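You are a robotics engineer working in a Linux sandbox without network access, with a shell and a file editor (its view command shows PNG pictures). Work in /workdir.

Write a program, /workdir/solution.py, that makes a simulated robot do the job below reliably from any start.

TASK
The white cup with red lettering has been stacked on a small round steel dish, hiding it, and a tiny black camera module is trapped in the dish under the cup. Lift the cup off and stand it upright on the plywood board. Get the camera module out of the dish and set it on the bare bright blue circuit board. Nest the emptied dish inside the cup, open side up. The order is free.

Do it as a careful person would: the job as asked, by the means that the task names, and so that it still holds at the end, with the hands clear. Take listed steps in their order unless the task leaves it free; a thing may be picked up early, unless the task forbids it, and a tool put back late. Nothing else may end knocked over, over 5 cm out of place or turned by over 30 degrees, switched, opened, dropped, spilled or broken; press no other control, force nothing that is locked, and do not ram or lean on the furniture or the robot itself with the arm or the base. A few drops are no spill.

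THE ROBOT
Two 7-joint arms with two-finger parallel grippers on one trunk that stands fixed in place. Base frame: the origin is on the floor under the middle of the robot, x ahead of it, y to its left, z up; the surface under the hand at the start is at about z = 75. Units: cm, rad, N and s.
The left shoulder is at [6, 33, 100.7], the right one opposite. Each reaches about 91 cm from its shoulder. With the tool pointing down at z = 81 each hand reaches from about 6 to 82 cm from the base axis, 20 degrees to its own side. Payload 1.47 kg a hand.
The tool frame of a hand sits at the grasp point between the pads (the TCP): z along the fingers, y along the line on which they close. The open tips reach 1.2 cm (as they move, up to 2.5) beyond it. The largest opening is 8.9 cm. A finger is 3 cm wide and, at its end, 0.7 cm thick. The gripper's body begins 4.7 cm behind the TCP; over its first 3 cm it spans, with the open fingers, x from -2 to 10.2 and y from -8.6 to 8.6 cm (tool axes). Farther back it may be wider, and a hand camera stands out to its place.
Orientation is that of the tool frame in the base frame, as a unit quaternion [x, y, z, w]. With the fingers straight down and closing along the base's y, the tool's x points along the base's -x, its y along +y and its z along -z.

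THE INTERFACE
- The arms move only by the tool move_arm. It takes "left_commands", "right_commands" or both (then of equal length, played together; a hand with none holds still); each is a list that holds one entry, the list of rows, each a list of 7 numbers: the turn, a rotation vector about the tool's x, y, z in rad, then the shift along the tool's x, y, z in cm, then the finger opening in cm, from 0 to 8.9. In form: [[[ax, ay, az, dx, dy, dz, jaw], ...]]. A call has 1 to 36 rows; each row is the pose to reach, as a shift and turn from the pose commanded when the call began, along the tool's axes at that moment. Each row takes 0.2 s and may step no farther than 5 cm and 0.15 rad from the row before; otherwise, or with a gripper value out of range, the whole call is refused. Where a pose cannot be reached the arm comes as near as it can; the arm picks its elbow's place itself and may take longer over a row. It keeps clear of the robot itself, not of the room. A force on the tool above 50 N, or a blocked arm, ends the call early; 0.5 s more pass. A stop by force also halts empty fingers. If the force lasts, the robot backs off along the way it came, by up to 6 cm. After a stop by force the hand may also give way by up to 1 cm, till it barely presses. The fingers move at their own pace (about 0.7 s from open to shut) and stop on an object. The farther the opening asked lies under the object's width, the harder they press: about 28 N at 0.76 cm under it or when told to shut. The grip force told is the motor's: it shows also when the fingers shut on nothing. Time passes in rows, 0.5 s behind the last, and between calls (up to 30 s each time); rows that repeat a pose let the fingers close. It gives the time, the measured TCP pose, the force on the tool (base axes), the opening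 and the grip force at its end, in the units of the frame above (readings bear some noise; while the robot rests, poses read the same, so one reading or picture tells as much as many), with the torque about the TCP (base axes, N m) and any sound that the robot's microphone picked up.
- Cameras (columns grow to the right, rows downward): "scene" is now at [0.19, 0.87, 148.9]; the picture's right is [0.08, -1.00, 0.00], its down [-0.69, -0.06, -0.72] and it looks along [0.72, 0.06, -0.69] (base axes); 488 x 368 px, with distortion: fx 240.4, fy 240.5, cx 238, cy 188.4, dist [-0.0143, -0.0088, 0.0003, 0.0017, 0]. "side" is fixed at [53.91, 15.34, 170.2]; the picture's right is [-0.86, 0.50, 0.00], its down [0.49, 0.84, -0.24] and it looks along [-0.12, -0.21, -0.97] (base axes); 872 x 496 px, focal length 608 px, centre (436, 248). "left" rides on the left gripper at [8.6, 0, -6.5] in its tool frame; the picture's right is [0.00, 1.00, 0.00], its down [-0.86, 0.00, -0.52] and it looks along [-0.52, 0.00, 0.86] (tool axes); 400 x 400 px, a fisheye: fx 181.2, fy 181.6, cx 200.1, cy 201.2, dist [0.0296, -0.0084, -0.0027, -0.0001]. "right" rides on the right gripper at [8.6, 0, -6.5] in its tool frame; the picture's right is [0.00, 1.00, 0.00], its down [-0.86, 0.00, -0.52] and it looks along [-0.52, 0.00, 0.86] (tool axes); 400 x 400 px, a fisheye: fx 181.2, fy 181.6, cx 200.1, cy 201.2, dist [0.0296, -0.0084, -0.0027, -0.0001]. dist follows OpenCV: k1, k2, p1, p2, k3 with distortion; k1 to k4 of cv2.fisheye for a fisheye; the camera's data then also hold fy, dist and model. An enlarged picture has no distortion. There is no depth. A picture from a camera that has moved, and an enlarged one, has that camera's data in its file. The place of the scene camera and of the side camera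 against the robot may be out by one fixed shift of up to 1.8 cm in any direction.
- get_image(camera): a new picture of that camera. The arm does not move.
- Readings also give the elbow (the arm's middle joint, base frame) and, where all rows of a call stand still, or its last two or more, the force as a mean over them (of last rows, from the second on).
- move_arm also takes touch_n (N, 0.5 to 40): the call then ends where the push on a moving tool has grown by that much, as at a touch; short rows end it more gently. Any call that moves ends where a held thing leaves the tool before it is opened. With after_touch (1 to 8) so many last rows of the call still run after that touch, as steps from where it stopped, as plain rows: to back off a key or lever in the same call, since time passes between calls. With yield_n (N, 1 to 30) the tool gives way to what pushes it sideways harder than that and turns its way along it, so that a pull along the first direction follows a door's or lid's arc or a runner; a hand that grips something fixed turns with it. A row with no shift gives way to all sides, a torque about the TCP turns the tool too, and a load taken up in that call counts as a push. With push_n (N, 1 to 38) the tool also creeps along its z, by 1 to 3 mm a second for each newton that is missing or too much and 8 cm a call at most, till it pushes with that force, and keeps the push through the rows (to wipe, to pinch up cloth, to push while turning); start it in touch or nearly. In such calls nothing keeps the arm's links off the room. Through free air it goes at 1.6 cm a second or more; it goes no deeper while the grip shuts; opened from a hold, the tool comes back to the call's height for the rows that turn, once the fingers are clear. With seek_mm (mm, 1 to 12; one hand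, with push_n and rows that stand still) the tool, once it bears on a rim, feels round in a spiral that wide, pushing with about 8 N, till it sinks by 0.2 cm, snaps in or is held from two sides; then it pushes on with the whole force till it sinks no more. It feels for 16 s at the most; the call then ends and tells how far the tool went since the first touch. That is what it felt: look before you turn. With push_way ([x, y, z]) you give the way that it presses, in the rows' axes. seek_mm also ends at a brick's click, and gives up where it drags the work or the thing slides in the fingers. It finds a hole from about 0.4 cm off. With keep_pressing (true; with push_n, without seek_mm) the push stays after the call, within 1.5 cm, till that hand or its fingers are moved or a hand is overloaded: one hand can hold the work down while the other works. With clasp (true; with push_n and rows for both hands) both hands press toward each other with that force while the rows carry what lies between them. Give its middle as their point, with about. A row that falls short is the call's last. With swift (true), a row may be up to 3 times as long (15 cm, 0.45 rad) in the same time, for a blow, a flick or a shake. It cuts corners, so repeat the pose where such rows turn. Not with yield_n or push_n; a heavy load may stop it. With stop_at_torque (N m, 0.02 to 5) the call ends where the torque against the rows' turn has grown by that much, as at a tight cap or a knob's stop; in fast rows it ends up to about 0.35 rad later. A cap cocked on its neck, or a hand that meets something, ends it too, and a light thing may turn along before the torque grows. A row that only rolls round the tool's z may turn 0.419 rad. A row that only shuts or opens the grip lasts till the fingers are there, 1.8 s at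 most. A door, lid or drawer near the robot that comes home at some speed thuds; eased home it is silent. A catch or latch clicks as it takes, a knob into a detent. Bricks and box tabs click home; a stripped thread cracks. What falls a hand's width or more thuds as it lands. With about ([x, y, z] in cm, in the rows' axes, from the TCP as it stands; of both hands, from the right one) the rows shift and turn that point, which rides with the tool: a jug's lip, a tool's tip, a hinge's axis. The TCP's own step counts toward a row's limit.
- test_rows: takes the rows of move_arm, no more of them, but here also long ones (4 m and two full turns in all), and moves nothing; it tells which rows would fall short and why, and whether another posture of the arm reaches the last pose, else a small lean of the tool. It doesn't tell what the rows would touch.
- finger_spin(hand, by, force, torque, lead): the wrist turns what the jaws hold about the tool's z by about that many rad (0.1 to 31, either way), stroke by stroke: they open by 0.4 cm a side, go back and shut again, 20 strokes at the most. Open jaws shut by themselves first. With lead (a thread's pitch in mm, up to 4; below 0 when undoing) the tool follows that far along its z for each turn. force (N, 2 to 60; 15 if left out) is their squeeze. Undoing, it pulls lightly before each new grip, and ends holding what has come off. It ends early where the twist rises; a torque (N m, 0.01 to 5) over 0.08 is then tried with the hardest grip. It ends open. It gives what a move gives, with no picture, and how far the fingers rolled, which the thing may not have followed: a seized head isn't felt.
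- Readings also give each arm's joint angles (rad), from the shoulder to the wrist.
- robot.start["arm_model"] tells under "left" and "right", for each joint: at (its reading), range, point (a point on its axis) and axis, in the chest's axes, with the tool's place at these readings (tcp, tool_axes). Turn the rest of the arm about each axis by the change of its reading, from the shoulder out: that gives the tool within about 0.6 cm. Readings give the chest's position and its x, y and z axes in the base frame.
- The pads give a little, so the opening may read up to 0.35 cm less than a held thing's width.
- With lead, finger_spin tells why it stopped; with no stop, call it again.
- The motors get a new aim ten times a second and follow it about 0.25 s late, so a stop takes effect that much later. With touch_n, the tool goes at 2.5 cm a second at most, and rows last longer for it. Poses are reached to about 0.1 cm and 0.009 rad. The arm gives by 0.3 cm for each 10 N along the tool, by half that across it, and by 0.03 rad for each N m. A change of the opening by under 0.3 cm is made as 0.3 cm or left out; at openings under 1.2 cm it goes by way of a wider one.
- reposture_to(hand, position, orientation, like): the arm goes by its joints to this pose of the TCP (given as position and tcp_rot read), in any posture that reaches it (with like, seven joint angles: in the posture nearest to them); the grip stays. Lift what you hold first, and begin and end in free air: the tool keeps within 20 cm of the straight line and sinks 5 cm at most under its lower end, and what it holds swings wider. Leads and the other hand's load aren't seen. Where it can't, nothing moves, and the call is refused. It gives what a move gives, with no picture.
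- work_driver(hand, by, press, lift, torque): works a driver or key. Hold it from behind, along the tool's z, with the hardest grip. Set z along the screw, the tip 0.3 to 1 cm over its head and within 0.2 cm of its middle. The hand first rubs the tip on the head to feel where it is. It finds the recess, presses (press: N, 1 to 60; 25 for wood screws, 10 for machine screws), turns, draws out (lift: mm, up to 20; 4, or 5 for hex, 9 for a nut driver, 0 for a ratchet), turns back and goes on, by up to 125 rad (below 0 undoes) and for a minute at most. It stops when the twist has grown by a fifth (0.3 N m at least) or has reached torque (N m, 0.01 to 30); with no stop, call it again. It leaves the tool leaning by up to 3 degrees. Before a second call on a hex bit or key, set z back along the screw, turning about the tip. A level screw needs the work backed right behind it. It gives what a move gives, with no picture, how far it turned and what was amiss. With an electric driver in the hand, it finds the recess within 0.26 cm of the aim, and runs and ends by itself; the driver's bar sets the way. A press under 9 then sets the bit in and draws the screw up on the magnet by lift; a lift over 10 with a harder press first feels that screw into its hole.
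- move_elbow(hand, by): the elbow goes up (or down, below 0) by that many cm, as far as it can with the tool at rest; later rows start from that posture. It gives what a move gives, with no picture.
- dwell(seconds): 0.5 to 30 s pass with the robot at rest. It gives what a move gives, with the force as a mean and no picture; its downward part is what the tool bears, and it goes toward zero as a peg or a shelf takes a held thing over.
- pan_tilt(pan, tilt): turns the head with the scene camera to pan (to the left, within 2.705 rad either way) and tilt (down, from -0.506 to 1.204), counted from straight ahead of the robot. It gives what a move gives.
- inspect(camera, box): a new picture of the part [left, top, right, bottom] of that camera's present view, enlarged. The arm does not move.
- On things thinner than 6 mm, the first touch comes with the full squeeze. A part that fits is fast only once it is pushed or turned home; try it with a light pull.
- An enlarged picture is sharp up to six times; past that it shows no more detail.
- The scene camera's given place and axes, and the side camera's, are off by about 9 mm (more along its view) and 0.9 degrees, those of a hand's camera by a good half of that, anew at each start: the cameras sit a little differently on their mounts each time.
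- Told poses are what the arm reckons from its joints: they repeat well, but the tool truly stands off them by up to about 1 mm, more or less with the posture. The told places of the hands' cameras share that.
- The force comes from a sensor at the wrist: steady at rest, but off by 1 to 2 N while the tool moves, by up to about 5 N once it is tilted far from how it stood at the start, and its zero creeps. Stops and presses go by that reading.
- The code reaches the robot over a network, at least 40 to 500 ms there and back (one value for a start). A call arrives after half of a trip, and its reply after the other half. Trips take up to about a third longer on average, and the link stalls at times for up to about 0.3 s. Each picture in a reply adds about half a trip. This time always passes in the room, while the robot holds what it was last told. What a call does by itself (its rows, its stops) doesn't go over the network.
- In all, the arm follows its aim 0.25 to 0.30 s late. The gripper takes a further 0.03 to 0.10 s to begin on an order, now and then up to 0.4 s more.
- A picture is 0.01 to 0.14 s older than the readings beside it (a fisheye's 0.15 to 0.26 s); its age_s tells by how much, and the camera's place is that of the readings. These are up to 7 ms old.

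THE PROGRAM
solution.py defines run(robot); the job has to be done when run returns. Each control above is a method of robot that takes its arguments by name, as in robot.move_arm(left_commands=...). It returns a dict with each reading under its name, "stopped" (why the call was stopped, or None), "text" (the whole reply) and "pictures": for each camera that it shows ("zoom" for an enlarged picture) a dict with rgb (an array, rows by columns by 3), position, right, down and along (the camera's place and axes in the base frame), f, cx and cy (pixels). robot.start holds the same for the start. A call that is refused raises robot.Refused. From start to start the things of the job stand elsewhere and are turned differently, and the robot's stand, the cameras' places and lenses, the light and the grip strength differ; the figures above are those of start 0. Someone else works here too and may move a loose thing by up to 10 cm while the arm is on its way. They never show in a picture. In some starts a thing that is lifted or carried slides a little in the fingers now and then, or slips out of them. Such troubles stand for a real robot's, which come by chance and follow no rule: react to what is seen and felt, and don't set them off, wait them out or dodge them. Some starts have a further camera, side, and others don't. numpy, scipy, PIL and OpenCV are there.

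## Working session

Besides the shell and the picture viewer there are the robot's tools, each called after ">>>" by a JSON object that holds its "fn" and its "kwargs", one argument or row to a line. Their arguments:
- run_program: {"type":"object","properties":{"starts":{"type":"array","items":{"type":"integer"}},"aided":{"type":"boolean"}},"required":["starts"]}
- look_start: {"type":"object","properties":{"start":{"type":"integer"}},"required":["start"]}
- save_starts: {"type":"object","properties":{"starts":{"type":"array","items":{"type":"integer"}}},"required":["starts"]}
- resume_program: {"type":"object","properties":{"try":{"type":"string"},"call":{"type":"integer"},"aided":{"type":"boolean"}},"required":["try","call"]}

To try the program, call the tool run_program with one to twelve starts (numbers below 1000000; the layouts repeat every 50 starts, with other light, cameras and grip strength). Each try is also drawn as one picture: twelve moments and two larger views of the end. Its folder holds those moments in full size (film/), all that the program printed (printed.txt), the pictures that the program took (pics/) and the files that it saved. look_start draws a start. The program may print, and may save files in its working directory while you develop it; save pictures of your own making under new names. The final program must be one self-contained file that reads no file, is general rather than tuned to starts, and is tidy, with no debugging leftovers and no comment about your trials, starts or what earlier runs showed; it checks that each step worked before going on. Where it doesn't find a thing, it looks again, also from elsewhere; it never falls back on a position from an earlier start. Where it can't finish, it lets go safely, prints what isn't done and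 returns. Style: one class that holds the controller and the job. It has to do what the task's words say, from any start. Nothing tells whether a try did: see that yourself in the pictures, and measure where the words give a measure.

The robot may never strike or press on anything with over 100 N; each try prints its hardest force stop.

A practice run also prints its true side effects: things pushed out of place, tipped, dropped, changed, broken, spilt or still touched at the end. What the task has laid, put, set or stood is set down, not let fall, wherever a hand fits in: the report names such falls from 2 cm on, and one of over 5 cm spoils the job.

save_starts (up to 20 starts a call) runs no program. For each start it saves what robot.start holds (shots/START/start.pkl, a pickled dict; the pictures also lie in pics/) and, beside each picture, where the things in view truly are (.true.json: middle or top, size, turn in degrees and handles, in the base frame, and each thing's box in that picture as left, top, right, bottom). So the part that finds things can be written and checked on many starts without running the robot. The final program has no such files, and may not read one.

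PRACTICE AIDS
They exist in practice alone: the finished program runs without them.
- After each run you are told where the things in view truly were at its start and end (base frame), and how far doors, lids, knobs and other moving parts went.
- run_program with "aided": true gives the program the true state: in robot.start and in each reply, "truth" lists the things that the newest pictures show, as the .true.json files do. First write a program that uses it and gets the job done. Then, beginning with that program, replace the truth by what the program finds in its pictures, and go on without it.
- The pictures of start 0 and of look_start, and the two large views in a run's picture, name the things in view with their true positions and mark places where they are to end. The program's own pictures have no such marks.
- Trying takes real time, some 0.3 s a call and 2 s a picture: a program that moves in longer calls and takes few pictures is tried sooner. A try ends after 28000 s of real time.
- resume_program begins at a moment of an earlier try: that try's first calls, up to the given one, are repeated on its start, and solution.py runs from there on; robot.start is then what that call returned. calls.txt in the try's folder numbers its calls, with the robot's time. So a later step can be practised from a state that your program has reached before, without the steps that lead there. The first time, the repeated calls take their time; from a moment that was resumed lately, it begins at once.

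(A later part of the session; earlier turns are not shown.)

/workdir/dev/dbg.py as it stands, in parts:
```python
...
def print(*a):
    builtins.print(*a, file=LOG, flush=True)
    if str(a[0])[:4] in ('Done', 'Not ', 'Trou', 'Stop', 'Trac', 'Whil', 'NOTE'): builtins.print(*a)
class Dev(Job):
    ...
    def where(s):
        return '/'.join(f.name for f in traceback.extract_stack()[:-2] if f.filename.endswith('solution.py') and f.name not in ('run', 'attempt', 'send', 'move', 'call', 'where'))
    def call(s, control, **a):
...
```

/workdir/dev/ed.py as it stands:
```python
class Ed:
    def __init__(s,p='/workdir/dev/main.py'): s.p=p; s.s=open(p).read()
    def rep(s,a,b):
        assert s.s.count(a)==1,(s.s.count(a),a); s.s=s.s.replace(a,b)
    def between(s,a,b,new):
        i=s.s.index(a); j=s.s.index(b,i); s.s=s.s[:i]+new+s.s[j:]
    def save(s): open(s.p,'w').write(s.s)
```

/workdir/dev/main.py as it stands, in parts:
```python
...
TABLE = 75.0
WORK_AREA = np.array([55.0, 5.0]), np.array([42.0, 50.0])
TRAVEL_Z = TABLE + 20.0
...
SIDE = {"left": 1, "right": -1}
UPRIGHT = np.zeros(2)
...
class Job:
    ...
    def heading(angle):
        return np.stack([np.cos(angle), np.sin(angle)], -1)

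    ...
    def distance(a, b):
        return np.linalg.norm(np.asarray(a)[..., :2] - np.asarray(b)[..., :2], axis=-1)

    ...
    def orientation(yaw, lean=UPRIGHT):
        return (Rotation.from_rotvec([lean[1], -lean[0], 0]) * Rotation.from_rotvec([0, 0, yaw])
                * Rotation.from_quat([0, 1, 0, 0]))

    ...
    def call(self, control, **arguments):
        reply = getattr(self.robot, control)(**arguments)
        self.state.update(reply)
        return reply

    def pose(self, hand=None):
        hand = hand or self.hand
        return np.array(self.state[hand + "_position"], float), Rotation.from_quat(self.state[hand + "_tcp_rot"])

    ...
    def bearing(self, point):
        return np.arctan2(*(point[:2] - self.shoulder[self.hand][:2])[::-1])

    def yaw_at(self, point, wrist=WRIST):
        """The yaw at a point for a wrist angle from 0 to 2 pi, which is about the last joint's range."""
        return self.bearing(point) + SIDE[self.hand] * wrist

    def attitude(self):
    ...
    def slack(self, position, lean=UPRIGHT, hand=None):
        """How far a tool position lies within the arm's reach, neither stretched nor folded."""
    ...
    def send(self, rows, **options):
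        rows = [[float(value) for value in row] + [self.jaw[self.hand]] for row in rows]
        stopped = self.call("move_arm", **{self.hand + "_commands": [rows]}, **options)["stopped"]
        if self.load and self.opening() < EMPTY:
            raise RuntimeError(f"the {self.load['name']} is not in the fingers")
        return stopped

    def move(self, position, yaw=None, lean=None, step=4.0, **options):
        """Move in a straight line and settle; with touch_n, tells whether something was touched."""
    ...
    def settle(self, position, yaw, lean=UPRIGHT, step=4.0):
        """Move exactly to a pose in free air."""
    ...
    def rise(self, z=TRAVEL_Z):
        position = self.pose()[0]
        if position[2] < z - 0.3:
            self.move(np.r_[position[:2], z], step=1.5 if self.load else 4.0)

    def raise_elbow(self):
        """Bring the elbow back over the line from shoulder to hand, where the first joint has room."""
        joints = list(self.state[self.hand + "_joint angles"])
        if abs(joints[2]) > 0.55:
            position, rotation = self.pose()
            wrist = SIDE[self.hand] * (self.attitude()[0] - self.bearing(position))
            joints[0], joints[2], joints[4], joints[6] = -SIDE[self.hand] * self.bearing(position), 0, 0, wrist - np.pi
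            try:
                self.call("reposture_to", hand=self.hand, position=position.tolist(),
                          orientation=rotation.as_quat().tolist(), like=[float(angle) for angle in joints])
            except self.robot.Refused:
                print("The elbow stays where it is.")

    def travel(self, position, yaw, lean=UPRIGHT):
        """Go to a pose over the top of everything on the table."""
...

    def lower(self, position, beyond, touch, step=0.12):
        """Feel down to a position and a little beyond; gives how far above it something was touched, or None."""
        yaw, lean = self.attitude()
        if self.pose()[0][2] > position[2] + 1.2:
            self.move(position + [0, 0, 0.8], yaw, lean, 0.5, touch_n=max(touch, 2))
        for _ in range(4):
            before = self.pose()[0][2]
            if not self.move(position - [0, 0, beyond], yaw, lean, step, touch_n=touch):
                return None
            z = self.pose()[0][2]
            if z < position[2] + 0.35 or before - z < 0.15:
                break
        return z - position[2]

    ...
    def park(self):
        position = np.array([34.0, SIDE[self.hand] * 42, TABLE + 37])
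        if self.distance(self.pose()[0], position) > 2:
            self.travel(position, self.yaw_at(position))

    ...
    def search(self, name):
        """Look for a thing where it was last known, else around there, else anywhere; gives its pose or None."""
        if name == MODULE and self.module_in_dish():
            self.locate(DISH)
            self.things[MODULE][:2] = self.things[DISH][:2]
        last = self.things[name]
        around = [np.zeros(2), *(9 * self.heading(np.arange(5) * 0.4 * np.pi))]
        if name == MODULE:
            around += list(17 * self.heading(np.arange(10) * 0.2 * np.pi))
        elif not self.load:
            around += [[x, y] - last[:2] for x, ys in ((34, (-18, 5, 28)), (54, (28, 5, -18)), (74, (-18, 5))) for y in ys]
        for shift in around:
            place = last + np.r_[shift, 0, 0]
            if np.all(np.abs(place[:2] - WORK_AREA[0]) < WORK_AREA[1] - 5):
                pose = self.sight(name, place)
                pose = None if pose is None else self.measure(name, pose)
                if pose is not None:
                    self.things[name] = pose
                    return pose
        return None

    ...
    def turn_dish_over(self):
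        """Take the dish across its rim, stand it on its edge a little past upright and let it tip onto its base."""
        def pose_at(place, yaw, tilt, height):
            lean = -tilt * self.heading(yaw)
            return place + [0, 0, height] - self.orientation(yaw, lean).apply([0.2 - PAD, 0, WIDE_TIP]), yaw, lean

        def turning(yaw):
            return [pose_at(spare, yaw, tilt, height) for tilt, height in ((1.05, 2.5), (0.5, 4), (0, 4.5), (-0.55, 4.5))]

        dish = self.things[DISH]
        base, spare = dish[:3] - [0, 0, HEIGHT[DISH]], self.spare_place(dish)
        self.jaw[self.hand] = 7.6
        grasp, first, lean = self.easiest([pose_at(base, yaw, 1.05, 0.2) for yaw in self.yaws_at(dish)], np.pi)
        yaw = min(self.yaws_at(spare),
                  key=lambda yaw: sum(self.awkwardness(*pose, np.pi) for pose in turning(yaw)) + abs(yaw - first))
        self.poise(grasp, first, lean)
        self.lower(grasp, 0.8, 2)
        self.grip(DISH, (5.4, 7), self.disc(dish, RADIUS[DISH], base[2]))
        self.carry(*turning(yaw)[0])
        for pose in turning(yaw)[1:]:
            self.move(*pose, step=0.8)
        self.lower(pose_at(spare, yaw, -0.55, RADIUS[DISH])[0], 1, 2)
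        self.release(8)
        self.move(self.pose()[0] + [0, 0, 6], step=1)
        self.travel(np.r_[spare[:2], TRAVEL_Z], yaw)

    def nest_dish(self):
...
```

View /workdir/runs/026_start1147/film.png

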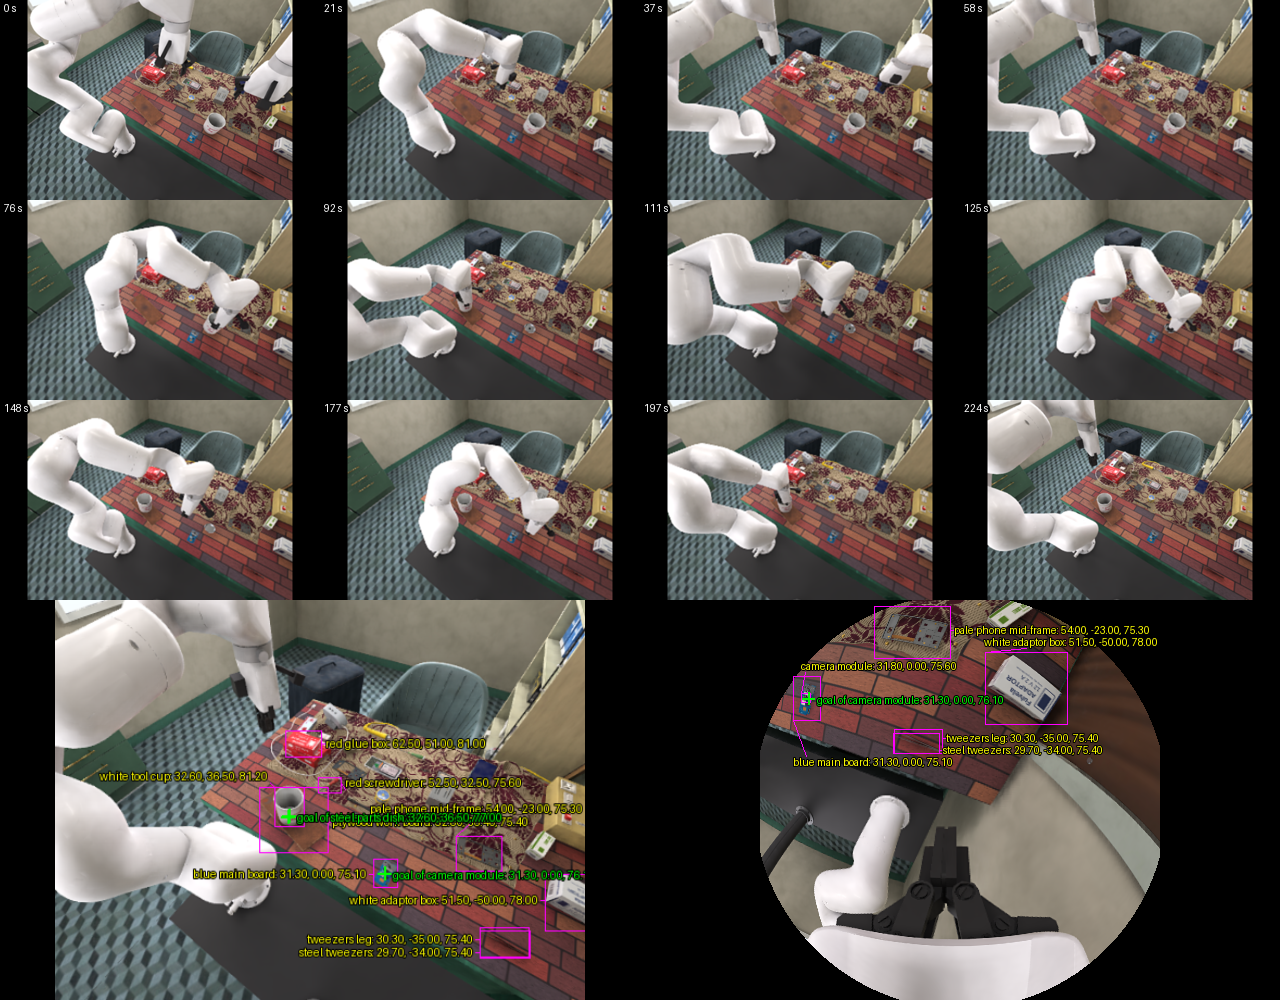

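```bash
cd /workdir; cat > dev/x6.py <<'EOF'
def job(s):
    s.hand = h = 'left'
    def note(t): print('NOTE', t, s.state['time_s'], s.state[h + '_position'], s.state[h + '_joint angles'], s.state[h + '_elbow'])
    p = np.array([47., 18, 95]); s.travel(p, s.yaw_at(p, 4.55)); note('start')
    s.send([[0, 0, 0.12 * k, 0, 0, 0] for k in range(1, 19)]); note('roll slow')
    s.send([[0, 0, -0.12 * k, 0, 0, 0] for k in range(1, 19)]); note('roll back')
    s.send([[0, 0, 0.4 * k, 0, 0, 0] for k in range(1, 6)]); note('roll fast')
    s.call('move_elbow', hand=h, by=10.0); note('elbow up')
    s.call('move_elbow', hand=h, by=10.0); note('elbow up')
    q = np.array([36., 44, 95]); s.move(q, s.yaw_at(q, 1.0)); note('move')
    s.call('move_elbow', hand=h, by=10.0); note('elbow up')
    s.call('move_elbow', hand=h, by=10.0); note('elbow up')
    for p, w in (((60., -10, 95), 4.5), ((40., 5, 95), 1.0), ((75., 10, 95), 3), ((34., 40, 112), 2.36)):
        p = np.array(p, float); j = list(s.state[h + '_joint angles']); j[0], j[2], j[4], j[6] = -SIDE[h] * s.bearing(p), 0, 0, w - np.pi
        s.call('reposture_to', hand=h, position=p.tolist(), orientation=s.orientation(s.yaw_at(p, w)).as_quat().tolist(), like=[float(a) for a in j]); note('reposture')
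EOF
cat dev/main.py dev/dbg.py dev/x6.py > solution.py; for r in runs/02[236]_*; do echo -n "${r#runs/} "; awk '$4=="r"{for(i=1;i<=NF;i++) if($i ~ /^e=/){v=substr($i,3)+0; if(v<m){m=v;w=$3}}} END{print m,w}' $r/log.txt; done | awk '$2<-38' 
```

```text
022_start102 -43 job/stand_cup/take_hand_for/take/park/travel
022_start710 -40 job/survey/travel
022_start720 -39 job/survey/travel
022_start734 -41 job/survey/travel
022_start739 -43 job/stand_cup/take_hand_for/take/park/travel
022_start747 -45 job/stand_cup/take_hand_for/take/park/travel
022_start822 -43 job/stand_cup/take_hand_for/take/park/travel
022_start824 -40 job/survey/travel
022_start830 -43 job/stand_cup/take_hand_for/take/park/travel
022_start833 -44 job/stand_cup/locate/sight/hover/travel
022_start838 -41 job/stand_cup/take_hand_for/take/park/travel
023_start1029 -46 job/survey/travel
023_start1040 -42 job/stand_cup/take_hand_for/take/park/travel
023_start1044 -41 job/survey/travel
023_start720 -39 job/survey/travel
023_start734 -41 job/survey/travel
023_start739 -45 job/stand_cup/take_hand_for/take/park/travel
023_start801 -41 job/survey/travel
023_start809 -40 job/survey/travel
023_start813 -47 job/survey/travel
023_start826 -41 job/survey/travel
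023_start837 -44 job/survey/travel
023_start845 -40 job/survey/travel
026_start1102 -46 job/survey/travel
026_start1103 -40 job/survey/travel
026_start1104 -45 job/stand_cup/take_hand_for/take/park/travel
026_start1108 -45 job/stand_cup/take_hand_for/take/park/travel
026_start1110 -46 job/survey/travel
026_start1127 -44 job/stand_cup/take_hand_for/take/park/travel
026_start1131 -42 job/stand_cup/take_hand_for/take/park/travel
026_start1141 -40 job/survey/travel
026_start1145 -44 job/survey/travel
026_start1147 -48 job/stand_cup/take_hand_for/take/park/travel
026_start720 -39 job/survey/travel
026_start826 -41 job/survey/travel
```

>>> {"fn": "run_program", "kwargs": {
  "starts": [1147],
  "aided": true
}}

```text
start 1147: the program ran to its end; ended at 38 s after 14 calls; force stops 0; side effects: none; picture: runs/027_start1147/film.png
truly, at the start (base frame, cm): white tool cup middle [41.8, -7.0, 81.7], turned 90.0 degrees; plywood work board middle [32.8, 36.4, 75.4], turned -107.0 degrees; blue main board middle [31.3, 0.0, 75.1], turned -93.0 degrees; pale phone mid-frame middle [54.0, -23.0, 75.3], turned 95.0 degrees; black board brush middle [50.5, 16.5, 75.8], turned 87.0 degrees; tweezers leg middle [30.3, -35.0, 75.4], turned to -0.0 degrees (shut 0.0, open 5.0); steel tweezers middle [29.7, -34.0, 75.4], turned 90.0 degrees
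truly, at the end (base frame, cm): white tool cup middle [41.8, -7.0, 81.7], turned 90.0 degrees; plywood work board middle [32.8, 36.4, 75.4], turned -107.0 degrees; blue main board middle [31.3, 0.0, 75.1], turned -93.0 degrees; black board brush middle [50.5, 16.5, 75.8], turned 87.0 degrees; solder reel middle [59.0, 12.5, 76.3], turned 90.0 degrees; red screwdriver middle [52.5, 32.5, 75.6], turned 160.0 degrees; pale phone mid-frame middle [54.0, -23.0, 75.3], turned 95.0 degrees; iron stand middle [73.3, -5.3, 79.2], turned 90.0 degrees; dark phone mid-frame middle [64.0, 29.5, 75.3], turned 82.0 degrees; phone battery middle [72.6, 15.6, 75.4], turned 87.0 degrees; opened white phone middle [72.8, 18.4, 75.3], turned 86.0 degrees; tip sponge middle [78.9, -5.3, 76.0]; tweezers leg middle [30.3, -35.0, 75.4], turned to -0.0 degrees (shut 0.0, open 5.0); steel tweezers middle [29.7, -34.0, 75.4], turned 90.0 degrees
truly, parts that move: tweezers leg turns from 0 (shut) to 5 (open) degrees: -0 at the start, -0 to -0 on the way, -0 at the end; red main switch turns from -12 (shut) to 12 (open) degrees: 12 at the start, 12 to 12 on the way, 12 at the end
NOTE start 10.1 [47.04, 18.01, 95.05] [0.492, -0.093, -0.14, 2.192, -0.01, 1.037, 1.417] [8.49, 32.5, 130.41]
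NOTE roll slow 14.5 [47.07, 18.02, 95.01] [0.548, -0.094, -0.194, 2.194, -0.016, 1.033, -0.738] [8.62, 32.59, 130.39]
NOTE roll back 18.8 [47.04, 18.05, 95.01] [0.422, -0.091, -0.073, 2.192, 0.0, 1.038, 1.405] [8.5, 32.29, 130.38]
NOTE roll fast 20.5 [47.02, 17.99, 95.03] [0.482, -0.093, -0.127, 2.196, -0.012, 1.033, -0.592] [8.5, 32.5, 130.41]
NOTE elbow up 21.5 [47.02, 18.0, 95.01] [0.48, -0.093, -0.127, 2.196, -0.012, 1.033, -0.586] [8.5, 32.5, 130.41]
NOTE elbow up 22.6 [47.02, 18.0, 95.01] [0.48, -0.093, -0.127, 2.196, -0.012, 1.033, -0.586] [8.5, 32.5, 130.41]
NOTE move 25.3 [35.95, 44.04, 94.99] [0.312, -0.609, -0.592, 2.546, -0.351, 1.147, -1.831] [-5.7, 39.81, 127.21]
NOTE elbow up 26.7 [35.98, 44.01, 95.09] [-0.131, -0.513, -0.204, 2.557, -0.105, 1.094, -2.049] [-4.0, 32.8, 128.8]
NOTE elbow up 27.7 [35.98, 44.02, 95.11] [-0.129, -0.513, -0.206, 2.557, -0.106, 1.094, -2.047] [-4.0, 32.8, 128.69]
NOTE reposture 32.4 [59.96, -9.99, 94.95] [0.691, 0.948, -0.049, 0.67, 0.038, 1.525, 1.347] [26.9, 16.09, 113.49]
NOTE reposture 37.2 [39.99, 5.03, 95.0] [0.593, -0.079, 0.094, 2.178, 0.007, 1.04, -2.149] [8.19, 31.0, 130.32]
Traceback (most recent call last):
  File "solution.py", line 1130, in run
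    try: job(s)
         ~~~^^^
  File "solution.py", line 1147, in job
    s.call('reposture_to', hand=h, position=p.tolist(), orientation=s.orientation(s.yaw_at(p, w)).as_quat().tolist(), like=[float(a) for a in j]); note('reposture')
    ~~~~~~^^^^^^^^^^^^^^^^^^^^^^^^^^^^^^^^^^^^^^^^^^^^^^^^^^^^^^^^^^^^^^^^^^^^^^^^^^^^^^^^^^^^^^^^^^^^^^^^^^^^^^^^^^^^^^^^^^^^^^^^^^^^^^^^^^^^^^^
  File "solution.py", line 1108, in call
    r = super().call(control, **a); s.note(r); s.n += 1; h = s.hand
  File "solution.py", line 110, in call
    reply = getattr(self.robot, control)(**arguments)
Refused: it found no way there; nothing moved
```

```bash
cd /workdir; cat > /tmp/e.py <<'EOF'
import sys; sys.path.insert(0,'/workdir/dev')
from ed import Ed
e=Ed()
e.between('''    def raise_elbow(self):''','''    def lower(self, position''','''    def swing(self, position, yaw, lean):
        """Move by the joints, so that the elbow stays in line with the hand instead of straying into the room."""
        side, bearing, joints = SIDE[self.hand], self.bearing(position), list(self.state[self.hand + "_joint angles"])
        joints[0], joints[2], joints[4], joints[6] = -side * bearing, 0, 0, side * (yaw - bearing) - np.pi
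        try:
            stopped = self.call("reposture_to", hand=self.hand, position=position.tolist(),
                                orientation=self.orientation(yaw, lean).as_quat().tolist(),
                                like=[float(angle) for angle in joints])["stopped"]
        except self.robot.Refused:
            self.move(position, yaw, lean)
        else:
            if stopped:
                raise RuntimeError(stopped)

    def travel(self, position, yaw, lean=UPRIGHT):
        """Go to a pose over the top of everything on the table."""
        above = np.r_[position[:2], max(position[2], TRAVEL_Z)]
        while self.slack(above, lean) < -1 and self.distance(above, self.shoulder[self.hand]) > 40:
            above[:2] -= 0.5 * self.heading(self.bearing(above))
        if self.distance(self.pose()[0], position) > 0.5 or abs(self.attitude()[0] - yaw) > 0.05:
            self.rise()
            if self.load:
                self.move(above, yaw, lean, step=2)
            else:
                self.swing(above, yaw, lean)
        self.settle(position, yaw, lean, step=2 if self.load else 4)

''')
e.rep('''np.array([34.0, SIDE[self.hand] * 42, TABLE + 37])''','''np.array([38.0, SIDE[self.hand] * 40, TABLE + 35])''')
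e.rep('''            if np.all(np.abs(place[:2] - WORK_AREA[0]) < WORK_AREA[1] - 5):''','''            if not np.any(shift) or np.all(np.abs(place[:2] - WORK_AREA[0]) < WORK_AREA[1] - (10, 15)):''')
e.rep('''        self.travel(np.r_[spare[:2], TRAVEL_Z], yaw)
''','''        self.move(spare + [0, 0, 12], yaw, UPRIGHT)
        self.rise()
''')
e.save()
EOF
python3 /tmp/e.py; cat dev/main.py dev/dbg.py > solution.py; python3 -c "import ast;ast.parse(open('solution.py').read())"; cat > elb.sh <<'EOF'
for r in runs/$1_*; do echo -n "${r#runs/} "; awk '$4=="r"{for(i=1;i<=NF;i++) if($i ~ /^e=/){v=substr($i,3)+0; if(v<m){m=v;w=$3}}} $4=="l"{for(i=1;i<=NF;i++) if($i ~ /^e=/){v=substr($i,3)+0; if(v>M){M=v;W=$3}}} /swing\/?/ && $3 ~ /swing$/ {n++} END{print m,substr(w,5),M,substr(W,5)}' $r/log.txt; done
EOF
sed -i "s/('run', 'attempt', 'send', 'move', 'call', 'where')/('run', 'attempt', 'send', 'call', 'where', 'search', 'travel')/" dev/dbg.py; cat dev/main.py dev/dbg.py > solution.py
```

```text
(no output)
```

>>> {"fn": "run_program", "kwargs": {
  "starts": [1147,1205,1206,1207,1209,1211,1212,1214,1215,1216,1217,1218]
}}

```text
start 1147: the program ran to its end; ended at 188 s after 119 calls; force stops 0; side effects: none; picture: runs/028_start1147/film.png
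truly, at the start (base frame, cm): white tool cup middle [41.8, -7.0, 81.7], turned 90.0 degrees; plywood work board middle [32.8, 36.4, 75.4], turned -107.0 degrees; blue main board middle [31.3, 0.0, 75.1], turned -93.0 degrees; pale phone mid-frame middle [54.0, -23.0, 75.3], turned 95.0 degrees; black board brush middle [50.5, 16.5, 75.8], turned 87.0 degrees; tweezers leg middle [30.3, -35.0, 75.4], turned to -0.0 degrees (shut 0.0, open 5.0); steel tweezers middle [29.7, -34.0, 75.4], turned 90.0 degrees
truly, at the end (base frame, cm): white tool cup middle [32.8, 36.5, 81.2], turned 142.0 degrees; plywood work board middle [32.8, 36.4, 75.4], turned -107.0 degrees; camera module middle [31.8, 0.0, 75.6], turned 127.0 degrees; blue main board middle [31.3, 0.0, 75.1], turned -93.0 degrees; steel parts dish middle [32.1, 36.3, 77.0], turned 144.0 degrees; tweezers leg middle [30.3, -35.0, 75.4], turned to -0.0 degrees (shut 0.0, open 5.0); steel tweezers middle [29.7, -34.0, 75.4], turned 90.0 degrees; white adaptor box middle [51.5, -50.0, 78.0], turned 86.0 degrees; red screwdriver middle [52.5, 32.5, 75.6], turned 160.0 degrees; red glue box middle [62.5, 51.0, 81.0], turned 95.0 degrees; pale phone mid-frame middle [54.0, -23.0, 75.3], turned 95.0 degrees; black board brush middle [50.5, 16.5, 75.8], turned 87.0 degrees; red tool kit box middle [64.0, 50.2, 77.1], turned 84.0 degrees; small white cable box middle [66.5, -39.5, 76.5], turned 162.0 degrees; dark phone mid-frame middle [64.0, 29.5, 75.3], turned 82.0 degrees
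truly, parts that move: tweezers leg turns from 0 (shut) to 5 (open) degrees: -0 at the start, -0 to -0 on the way, -0 at the end; red main switch turns from -12 (shut) to 12 (open) degrees: 12 at the start, 12 to 12 on the way, 12 at the end; phone quieter key slides from 0 (shut) to 1 (open) mm: -0 at the start, -0 to -0 on the way, -0 at the end
Done.

start 1205: the program ran to its end; ended at 222 s after 122 calls; force stops 0; side effects: none; picture: runs/028_start1205/film.png
truly, at the start (base frame, cm): white tool cup middle [46.8, -7.0, 81.7], turned 90.0 degrees; plywood work board middle [40.5, 21.5, 75.4], turned 90.0 degrees; blue main board middle [56.0, -1.0, 75.1], turned 86.0 degrees; black board brush middle [55.5, 16.5, 75.8], turned 87.0 degrees; red screwdriver middle [57.5, 32.5, 75.6], turned 160.0 degrees; tweezers leg middle [35.3, -35.0, 75.4], turned to -0.0 degrees (shut 0.0, open 5.0); steel tweezers middle [34.7, -34.0, 75.4], turned 90.0 degrees; solder reel middle [64.0, 12.5, 76.3], turned 90.0 degrees; pale phone mid-frame middle [59.0, -23.0, 75.3], turned 95.0 degrees; dark phone mid-frame middle [69.0, 29.5, 75.3], turned 82.0 degrees
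truly, at the end (base frame, cm): white tool cup middle [40.0, 21.7, 81.2], turned 118.0 degrees; plywood work board middle [40.5, 21.5, 75.4], turned 90.0 degrees; camera module middle [55.5, -0.8, 75.6], turned 55.0 degrees; blue main board middle [56.0, -1.0, 75.1], turned 86.0 degrees; steel parts dish middle [39.5, 21.8, 77.0], turned 120.0 degrees; tweezers leg middle [35.3, -35.0, 75.4], turned to -0.0 degrees (shut 0.0, open 5.0); steel tweezers middle [34.7, -34.0, 75.4], turned 90.0 degrees; white adaptor box middle [56.5, -50.0, 78.0], turned 86.0 degrees; red screwdriver middle [57.5, 32.5, 75.6], turned 160.0 degrees; red glue box middle [67.5, 51.0, 81.0], turned 95.0 degrees; pale phone mid-frame middle [59.0, -23.0, 75.3], turned 95.0 degrees; black board brush middle [55.5, 16.5, 75.8], turned 87.0 degrees
truly, parts that move: tweezers leg turns from 0 (shut) to 5 (open) degrees: -0 at the start, -0 to -0 on the way, -0 at the end; red main switch turns from -12 (shut) to 12 (open) degrees: 12 at the start, 12 to 12 on the way, 12 at the end
Done.

start 1206: the program ran to its end; ended at 152 s after 118 calls; force stops 0; side effects: none; picture: runs/028_start1206/film.png
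truly, at the start (base frame, cm): white tool cup middle [41.8, -7.0, 81.7], turned 90.0 degrees; plywood work board middle [32.9, 16.9, 75.4], turned 104.0 degrees; blue main board middle [56.0, 2.0, 75.1], turned -80.0 degrees; pale phone mid-frame middle [54.0, -23.0, 75.3], turned 95.0 degrees; tweezers leg middle [30.3, -35.0, 75.4], turned to -0.0 degrees (shut 0.0, open 5.0); steel tweezers middle [29.7, -34.0, 75.4], turned 90.0 degrees
truly, at the end (base frame, cm): white tool cup middle [32.8, 17.2, 81.2], turned 117.0 degrees; plywood work board middle [32.9, 16.9, 75.4], turned 104.0 degrees; blue main board middle [56.1, 1.9, 75.1], turned -80.0 degrees; steel parts dish middle [32.2, 17.0, 77.0], turned 112.0 degrees; tweezers leg middle [30.3, -35.0, 75.4], turned to -0.0 degrees (shut 0.0, open 5.0); steel tweezers middle [29.7, -34.0, 75.4], turned 90.0 degrees; white adaptor box middle [51.5, -50.0, 78.0], turned 86.0 degrees; red screwdriver middle [52.5, 32.5, 75.6], turned 160.0 degrees; red glue box middle [62.5, 51.0, 81.0], turned 95.0 degrees; pale phone mid-frame middle [54.0, -23.0, 75.3], turned 95.0 degrees; black board brush middle [50.5, 16.5, 75.8], turned 87.0 degrees; red tool kit box middle [64.0, 50.2, 77.1], turned 84.0 degrees; small white cable box middle [66.5, -39.5, 76.5], turned 162.0 degrees; dark phone mid-frame middle [64.0, 29.5, 75.3], turned 82.0 degrees
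truly, parts that move: tweezers leg turns from 0 (shut) to 5 (open) degrees: -0 at the start, -0 to -0 on the way, -0 at the end; red main switch turns from -12 (shut) to 12 (open) degrees: 12 at the start, 12 to 12 on the way, 12 at the end; phone quieter key slides from 0 (shut) to 1 (open) mm: -0 at the start, -0 to -0 on the way, -0 at the end
Done.

start 1207: the program ran to its end; ended at 155 s after 117 calls; force stops 0; side effects: none; picture: runs/028_start1207/film.png
truly, at the start (base frame, cm): white tool cup middle [46.8, -12.0, 81.7], turned 90.0 degrees; plywood work board middle [41.5, 12.7, 75.4], turned 76.0 degrees; blue main board middle [55.4, -13.2, 75.1], turned 155.0 degrees; black board brush middle [55.5, 11.5, 75.8], turned 87.0 degrees; solder reel middle [64.0, 7.5, 76.3], turned 90.0 degrees; red screwdriver middle [57.5, 27.5, 75.6], turned 160.0 degrees
truly, at the end (base frame, cm): white tool cup middle [41.6, 12.8, 81.2], turned 113.0 degrees; plywood work board middle [41.5, 12.7, 75.4], turned 76.0 degrees; camera module middle [55.3, -13.8, 75.6], turned 111.0 degrees; blue main board middle [55.4, -13.2, 75.1], turned 155.0 degrees; steel parts dish middle [41.1, 12.4, 77.0], turned 121.0 degrees; tweezers leg middle [35.3, -40.0, 75.4], turned to -0.0 degrees (shut 0.0, open 5.0); steel tweezers middle [34.7, -39.0, 75.4], turned 90.0 degrees; white adaptor box middle [56.5, -55.0, 78.0], turned 86.0 degrees; red glue box middle [67.5, 46.0, 81.0], turned 95.0 degrees; pale phone mid-frame middle [59.0, -28.0, 75.3], turned 95.0 degrees; red screwdriver middle [57.5, 27.5, 75.6], turned 160.0 degrees
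truly, parts that move: tweezers leg turns from 0 (shut) to 5 (open) degrees: -0 at the start, -0 to -0 on the way, -0 at the end
Done.

start 1209: the program ran to its end; ended at 173 s after 126 calls; force stops 0; side effects: none; picture: runs/028_start1209/film.png
truly, at the start (base frame, cm): white tool cup middle [46.8, -12.0, 81.7], turned 90.0 degrees; plywood work board middle [37.2, 20.7, 75.4], turned -99.0 degrees; blue main board middle [49.8, 3.7, 75.1], turned -5.0 degrees
truly, at the end (base frame, cm): white tool cup middle [37.6, 20.3, 81.2], turned 122.0 degrees; plywood work board middle [37.2, 20.7, 75.4], turned -99.0 degrees; camera module middle [50.0, 4.0, 75.5], turned 129.0 degrees; blue main board middle [49.8, 3.8, 75.1], turned -5.0 degrees; steel parts dish middle [36.9, 20.0, 77.0], turned 122.0 degrees; tweezers leg middle [35.3, -40.0, 75.4], turned to -0.0 degrees (shut 0.0, open 5.0); steel tweezers middle [34.7, -39.0, 75.4], turned 90.0 degrees; white adaptor box middle [56.5, -55.0, 78.0], turned 86.0 degrees; red glue box middle [67.5, 46.0, 81.0], turned 95.0 degrees; pale phone mid-frame middle [59.0, -28.0, 75.3], turned 95.0 degrees; red screwdriver middle [57.5, 27.5, 75.6], turned 160.0 degrees
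truly, parts that move: tweezers leg turns from 0 (shut) to 5 (open) degrees: -0 at the start, -0 to -0 on the way, -0 at the end; phone louder key slides from 0 (shut) to 1 (open) mm: -0 at the start, -0 to -0 on the way, -0 at the end; far board screw turns from 0 (shut) to 360 (open) degrees: 0 at the start, 0 to 0 on the way, 0 at the end
Done.

start 1211: the program ran to its end; ended at 166 s after 130 calls; force stops 0; side effects: none; picture: runs/028_start1211/film.png
truly, at the start (base frame, cm): white tool cup middle [51.8, -17.0, 81.7], turned 90.0 degrees; plywood work board middle [38.6, 7.7, 75.4], turned -88.0 degrees; blue main board middle [63.7, -14.8, 75.1], turned 18.0 degrees; steel tweezers middle [39.7, -44.0, 75.4], turned 90.0 degrees; tweezers leg middle [40.3, -45.0, 75.4], turned to -0.0 degrees (shut 0.0, open 5.0); pale phone mid-frame middle [64.0, -33.0, 75.3], turned 95.0 degrees
truly, at the end (base frame, cm): white tool cup middle [38.3, 7.6, 81.2], turned 152.0 degrees; plywood work board middle [38.6, 7.7, 75.4], turned -88.0 degrees; camera module middle [63.5, -14.5, 75.6], turned 137.0 degrees; blue main board middle [63.7, -14.8, 75.1], turned 18.0 degrees; steel parts dish middle [37.9, 7.5, 77.0], turned 122.0 degrees; steel tweezers middle [39.7, -44.0, 75.4], turned 90.0 degrees; tweezers leg middle [40.3, -45.0, 75.4], turned to -0.0 degrees (shut 0.0, open 5.0); pale phone mid-frame middle [64.0, -33.0, 75.3], turned 95.0 degrees; white adaptor box middle [61.5, -60.0, 78.0], turned 86.0 degrees
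truly, parts that move: tweezers leg turns from 0 (shut) to 5 (open) degrees: -0 at the start, -0 to -0 on the way, -0 at the end; red main switch turns from -12 (shut) to 12 (open) degrees: 12 at the start, 12 to 12 on the way, 12 at the end
Done.

start 1212: the program ran to its end; ended at 354 s after 264 calls; force stops 0; side effects: none; picture: runs/028_start1212/film.png
truly, at the start (base frame, cm): white tool cup middle [46.8, -12.0, 81.7], turned 90.0 degrees; plywood work board middle [35.9, 8.5, 75.4], turned 130.0 degrees; blue main board middle [58.0, -10.7, 75.1], turned 127.0 degrees; black board brush middle [55.5, 11.5, 75.8], turned 87.0 degrees; solder reel middle [64.0, 7.5, 76.3], turned 90.0 degrees
truly, at the end (base frame, cm): white tool cup middle [35.4, 9.1, 81.2], turned 114.0 degrees; plywood work board middle [35.9, 8.5, 75.4], turned 130.0 degrees; camera module middle [57.6, -11.1, 75.5], turned 128.0 degrees; blue main board middle [58.1, -10.7, 75.1], turned 127.0 degrees; steel parts dish middle [35.0, 9.0, 77.0], turned 116.0 degrees; tweezers leg middle [35.3, -40.0, 75.4], turned to -0.0 degrees (shut 0.0, open 5.0); steel tweezers middle [34.7, -39.0, 75.4], turned 90.0 degrees; white adaptor box middle [56.5, -55.0, 78.0], turned 86.0 degrees; red glue box middle [67.5, 46.0, 81.0], turned 95.0 degrees; pale phone mid-frame middle [59.0, -28.0, 75.3], turned 95.0 degrees; red screwdriver middle [57.5, 27.5, 75.6], turned 160.0 degrees
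truly, parts that move: tweezers leg turns from 0 (shut) to 5 (open) degrees: -0 at the start, -0 to -0 on the way, -0 at the end
Trouble: the cup still covers the camera module.
Not done: the camera module on the blue board.

start 1214: the program ran to its end; ended at 159 s after 118 calls; force stops 0; side effects: none; picture: runs/028_start1214/film.png
truly, at the start (base frame, cm): white tool cup middle [41.8, -7.0, 81.7], turned 90.0 degrees; plywood work board middle [38.8, 11.6, 75.4], turned 100.0 degrees; blue main board middle [56.5, -4.6, 75.1], turned 25.0 degrees; black board brush middle [50.5, 16.5, 75.8], turned 87.0 degrees; solder reel middle [59.0, 12.5, 76.3], turned 90.0 degrees; red screwdriver middle [52.5, 32.5, 75.6], turned 160.0 degrees
truly, at the end (base frame, cm): white tool cup middle [38.7, 11.6, 81.2], turned 108.0 degrees; plywood work board middle [38.8, 11.6, 75.4], turned 100.0 degrees; camera module middle [56.5, -4.3, 75.6], turned 134.0 degrees; blue main board middle [56.5, -4.6, 75.1], turned 25.0 degrees; steel parts dish middle [38.0, 11.6, 77.0], turned 104.0 degrees; tweezers leg middle [30.3, -35.0, 75.4], turned to -0.0 degrees (shut 0.0, open 5.0); steel tweezers middle [29.7, -34.0, 75.4], turned 90.0 degrees; white adaptor box middle [51.5, -50.0, 78.0], turned 86.0 degrees; red screwdriver middle [52.5, 32.5, 75.6], turned 160.0 degrees; red glue box middle [62.5, 51.0, 81.0], turned 95.0 degrees; pale phone mid-frame middle [54.0, -23.0, 75.3], turned 95.0 degrees; black board brush middle [50.5, 16.5, 75.8], turned 87.0 degrees; red tool kit box middle [64.0, 50.2, 77.1], turned 84.0 degrees; small white cable box middle [66.5, -39.5, 76.5], turned 162.0 degrees; dark phone mid-frame middle [64.0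, 29.5, 75.3], turned 82.0 degrees
truly, parts that move: tweezers leg turns from 0 (shut) to 5 (open) degrees: -0 at the start, -0 to -0 on the way, -0 at the end; red main switch turns from -12 (shut) to 12 (open) degrees: 12 at the start, 12 to 12 on the way, 12 at the end; phone louder key slides from 0 (shut) to 1 (open) mm: -0 at the start, -0 to -0 on the way, -0 at the end; phone quieter key slides from 0 (shut) to 1 (open) mm: -0 at the start, -0 to -0 on the way, -0 at the end
Done.

start 1215: the program ran to its end; ended at 160 s after 117 calls; force stops 0; side effects: none; picture: runs/028_start1215/film.png
truly, at the start (base frame, cm): white tool cup middle [46.8, -7.0, 81.7], turned 90.0 degrees; plywood work board middle [38.0, 21.6, 75.4], turned 124.0 degrees; blue main board middle [64.9, 3.3, 75.1], turned 118.0 degrees; tweezers leg middle [35.3, -35.0, 75.4], turned to -0.0 degrees (shut 0.0, open 5.0); steel tweezers middle [34.7, -34.0, 75.4], turned 90.0 degrees; pale phone mid-frame middle [59.0, -23.0, 75.3], turned 95.0 degrees; black board brush middle [55.5, 16.5, 75.8], turned 87.0 degrees
truly, at the end (base frame, cm): white tool cup middle [38.1, 21.5, 81.2], turned 116.0 degrees; plywood work board middle [38.0, 21.6, 75.4], turned 124.0 degrees; blue main board middle [64.9, 3.2, 75.1], turned 118.0 degrees; steel parts dish middle [37.6, 21.5, 77.0], turned 118.0 degrees; tweezers leg middle [35.3, -35.0, 75.4], turned to -0.0 degrees (shut 0.0, open 5.0); steel tweezers middle [34.7, -34.0, 75.4], turned 90.0 degrees; white adaptor box middle [56.5, -50.0, 78.0], turned 86.0 degrees; red screwdriver middle [57.5, 32.5, 75.6], turned 160.0 degrees; red glue box middle [67.5, 51.0, 81.0], turned 95.0 degrees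; pale phone mid-frame middle [59.0, -23.0, 75.3], turned 95.0 degrees; black board brush middle [55.5, 16.5, 75.8], turned 87.0 degrees
truly, parts that move: tweezers leg turns from 0 (shut) to 5 (open) degrees: -0 at the start, -0 to -0 on the way, -0 at the end; red main switch turns from -12 (shut) to 12 (open) degrees: 12 at the start, 12 to 12 on the way, 12 at the end
Done.

start 1216: the program ran to its end; ended at 190 s after 112 calls; force stops 0; side effects: none; picture: runs/028_start1216/film.png
truly, at the start (base frame, cm): white tool cup middle [41.8, -17.0, 81.7], turned 90.0 degrees; plywood work board middle [36.3, 2.3, 75.4], turned -77.0 degrees; blue main board middle [53.5, -14.5, 75.1], turned 164.0 degrees; black board brush middle [50.5, 6.5, 75.8], turned 87.0 degrees; solder reel middle [59.0, 2.5, 76.3], turned 90.0 degrees; red screwdriver middle [52.5, 22.5, 75.6], turned 160.0 degrees; pale phone mid-frame middle [54.0, -33.0, 75.3], turned 95.0 degrees; tweezers leg middle [30.3, -45.0, 75.4], turned to -0.0 degrees (shut 0.0, open 5.0); steel tweezers middle [29.7, -44.0, 75.4], turned 90.0 degrees; dark phone mid-frame middle [64.0, 19.5, 75.3], turned 82.0 degrees
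truly, at the end (base frame, cm): white tool cup middle [36.3, 2.3, 81.2], turned 115.0 degrees; plywood work board middle [36.3, 2.3, 75.4], turned -77.0 degrees; camera module middle [53.3, -15.1, 75.6], turned 110.0 degrees; blue main board middle [53.5, -14.5, 75.1], turned 164.0 degrees; steel parts dish middle [35.8, 2.0, 77.0], turned 116.0 degrees; tweezers leg middle [30.3, -45.0, 75.4], turned to -0.0 degrees (shut 0.0, open 5.0); steel tweezers middle [29.7, -44.0, 75.4], turned 90.0 degrees; red glue box middle [62.5, 41.0, 81.0], turned 95.0 degrees; pale phone mid-frame middle [54.0, -33.0, 75.3], turned 95.0 degrees; white adaptor box middle [51.5, -60.0, 78.0], turned 86.0 degrees; red tool kit box middle [64.0, 40.2, 77.1], turned 84.0 degrees; red screwdriver middle [52.5, 22.5, 75.6], turned 160.0 degrees
truly, parts that move: tweezers leg turns from 0 (shut) to 5 (open) degrees: -0 at the start, -0 to -0 on the way, -0 at the end; phone quieter key slides from 0 (shut) to 1 (open) mm: -0 at the start, -0 to -0 on the way, -0 at the end
Done.

start 1217: the program ran to its end; ended at 171 s after 127 calls; force stops 0; side effects: none; picture: runs/028_start1217/film.png
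truly, at the start (base frame, cm): white tool cup middle [41.8, -12.0, 81.7], turned 90.0 degrees; plywood work board middle [30.5, 15.2, 75.4], turned 93.0 degrees; blue main board middle [57.1, -1.9, 75.1], turned 4.0 degrees; pale phone mid-frame middle [54.0, -28.0, 75.3], turned 95.0 degrees
truly, at the end (base frame, cm): white tool cup middle [30.4, 15.1, 81.2], turned 123.0 degrees; plywood work board middle [30.5, 15.2, 75.4], turned 93.0 degrees; camera module middle [57.2, -1.6, 75.6], turned 121.0 degrees; blue main board middle [57.1, -1.9, 75.1], turned 4.0 degrees; steel parts dish middle [30.1, 15.1, 77.0], turned 113.0 degrees; tweezers leg middle [30.3, -40.0, 75.4], turned to -0.0 degrees (shut 0.0, open 5.0); steel tweezers middle [29.7, -39.0, 75.4], turned 90.0 degrees; white adaptor box middle [51.5, -55.0, 78.0], turned 86.0 degrees; red glue box middle [62.5, 46.0, 81.0], turned 95.0 degrees; pale phone mid-frame middle [54.0, -28.0, 75.3], turned 95.0 degrees; red screwdriver middle [52.5, 27.5, 75.6], turned 160.0 degrees; red tool kit box middle [64.0, 45.2, 77.1], turned 84.0 degrees; small white cable box middle [66.5, -44.5, 76.5], turned 162.0 degrees
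truly, parts that move: tweezers leg turns from 0 (shut) to 5 (open) degrees: -0 at the start, -0 to -0 on the way, -0 at the end; phone power key slides from 0 (shut) to 1 (open) mm: -0 at the start, -0 to -0 on the way, -0 at the end
Done.

start 1218: the program ran to its end; ended at 181 s after 118 calls; force stops 0; side effects: none; picture: runs/028_start1218/film.png
truly, at the start (base frame, cm): white tool cup middle [41.8, -7.0, 81.7], turned 90.0 degrees; plywood work board middle [41.3, 14.0, 75.4], turned -85.0 degrees; blue main board middle [55.8, -9.1, 75.1], turned -87.0 degrees; tweezers leg middle [30.3, -35.0, 75.4], turned to -0.0 degrees (shut 0.0, open 5.0); steel tweezers middle [29.7, -34.0, 75.4], turned 90.0 degrees; pale phone mid-frame middle [54.0, -23.0, 75.3], turned 95.0 degrees; black board brush middle [50.5, 16.5, 75.8], turned 87.0 degrees
truly, at the end (base frame, cm): white tool cup middle [41.3, 14.1, 81.2], turned 106.0 degrees; plywood work board middle [41.3, 14.0, 75.4], turned -85.0 degrees; camera module middle [56.3, -9.3, 75.5], turned 115.0 degrees; blue main board middle [55.9, -9.1, 75.1], turned -87.0 degrees; steel parts dish middle [40.8, 14.3, 77.0], turned 104.0 degrees; tweezers leg middle [30.3, -35.0, 75.4], turned to -0.0 degrees (shut 0.0, open 5.0); steel tweezers middle [29.7, -34.0, 75.4], turned 90.0 degrees; white adaptor box middle [51.5, -50.0, 78.0], turned 86.0 degrees; red screwdriver middle [52.5, 32.5, 75.6], turned 160.0 degrees; red glue box middle [62.5, 51.0, 81.0], turned 95.0 degrees; pale phone mid-frame middle [54.0, -23.0, 75.3], turned 95.0 degrees; black board brush middle [50.5, 16.5, 75.8], turned 87.0 degrees; red tool kit box middle [64.0, 50.2, 77.1], turned 84.0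 degrees; small white cable box middle [66.5, -39.5, 76.5], turned 162.0 degrees; dark phone mid-frame middle [64.0, 29.5, 75.3], turned 82.0 degrees
truly, parts that move: tweezers leg turns from 0 (shut) to 5 (open) degrees: -0 at the start, -0 to -0 on the way, -0 at the end; phone power key slides from 0 (shut) to 1 (open) mm: -0 at the start, -0 to -0 on the way, -0 at the end; red main switch turns from -12 (shut) to 12 (open) degrees: 12 at the start, 12 to 12 on the way, 12 at the end
Done.
```

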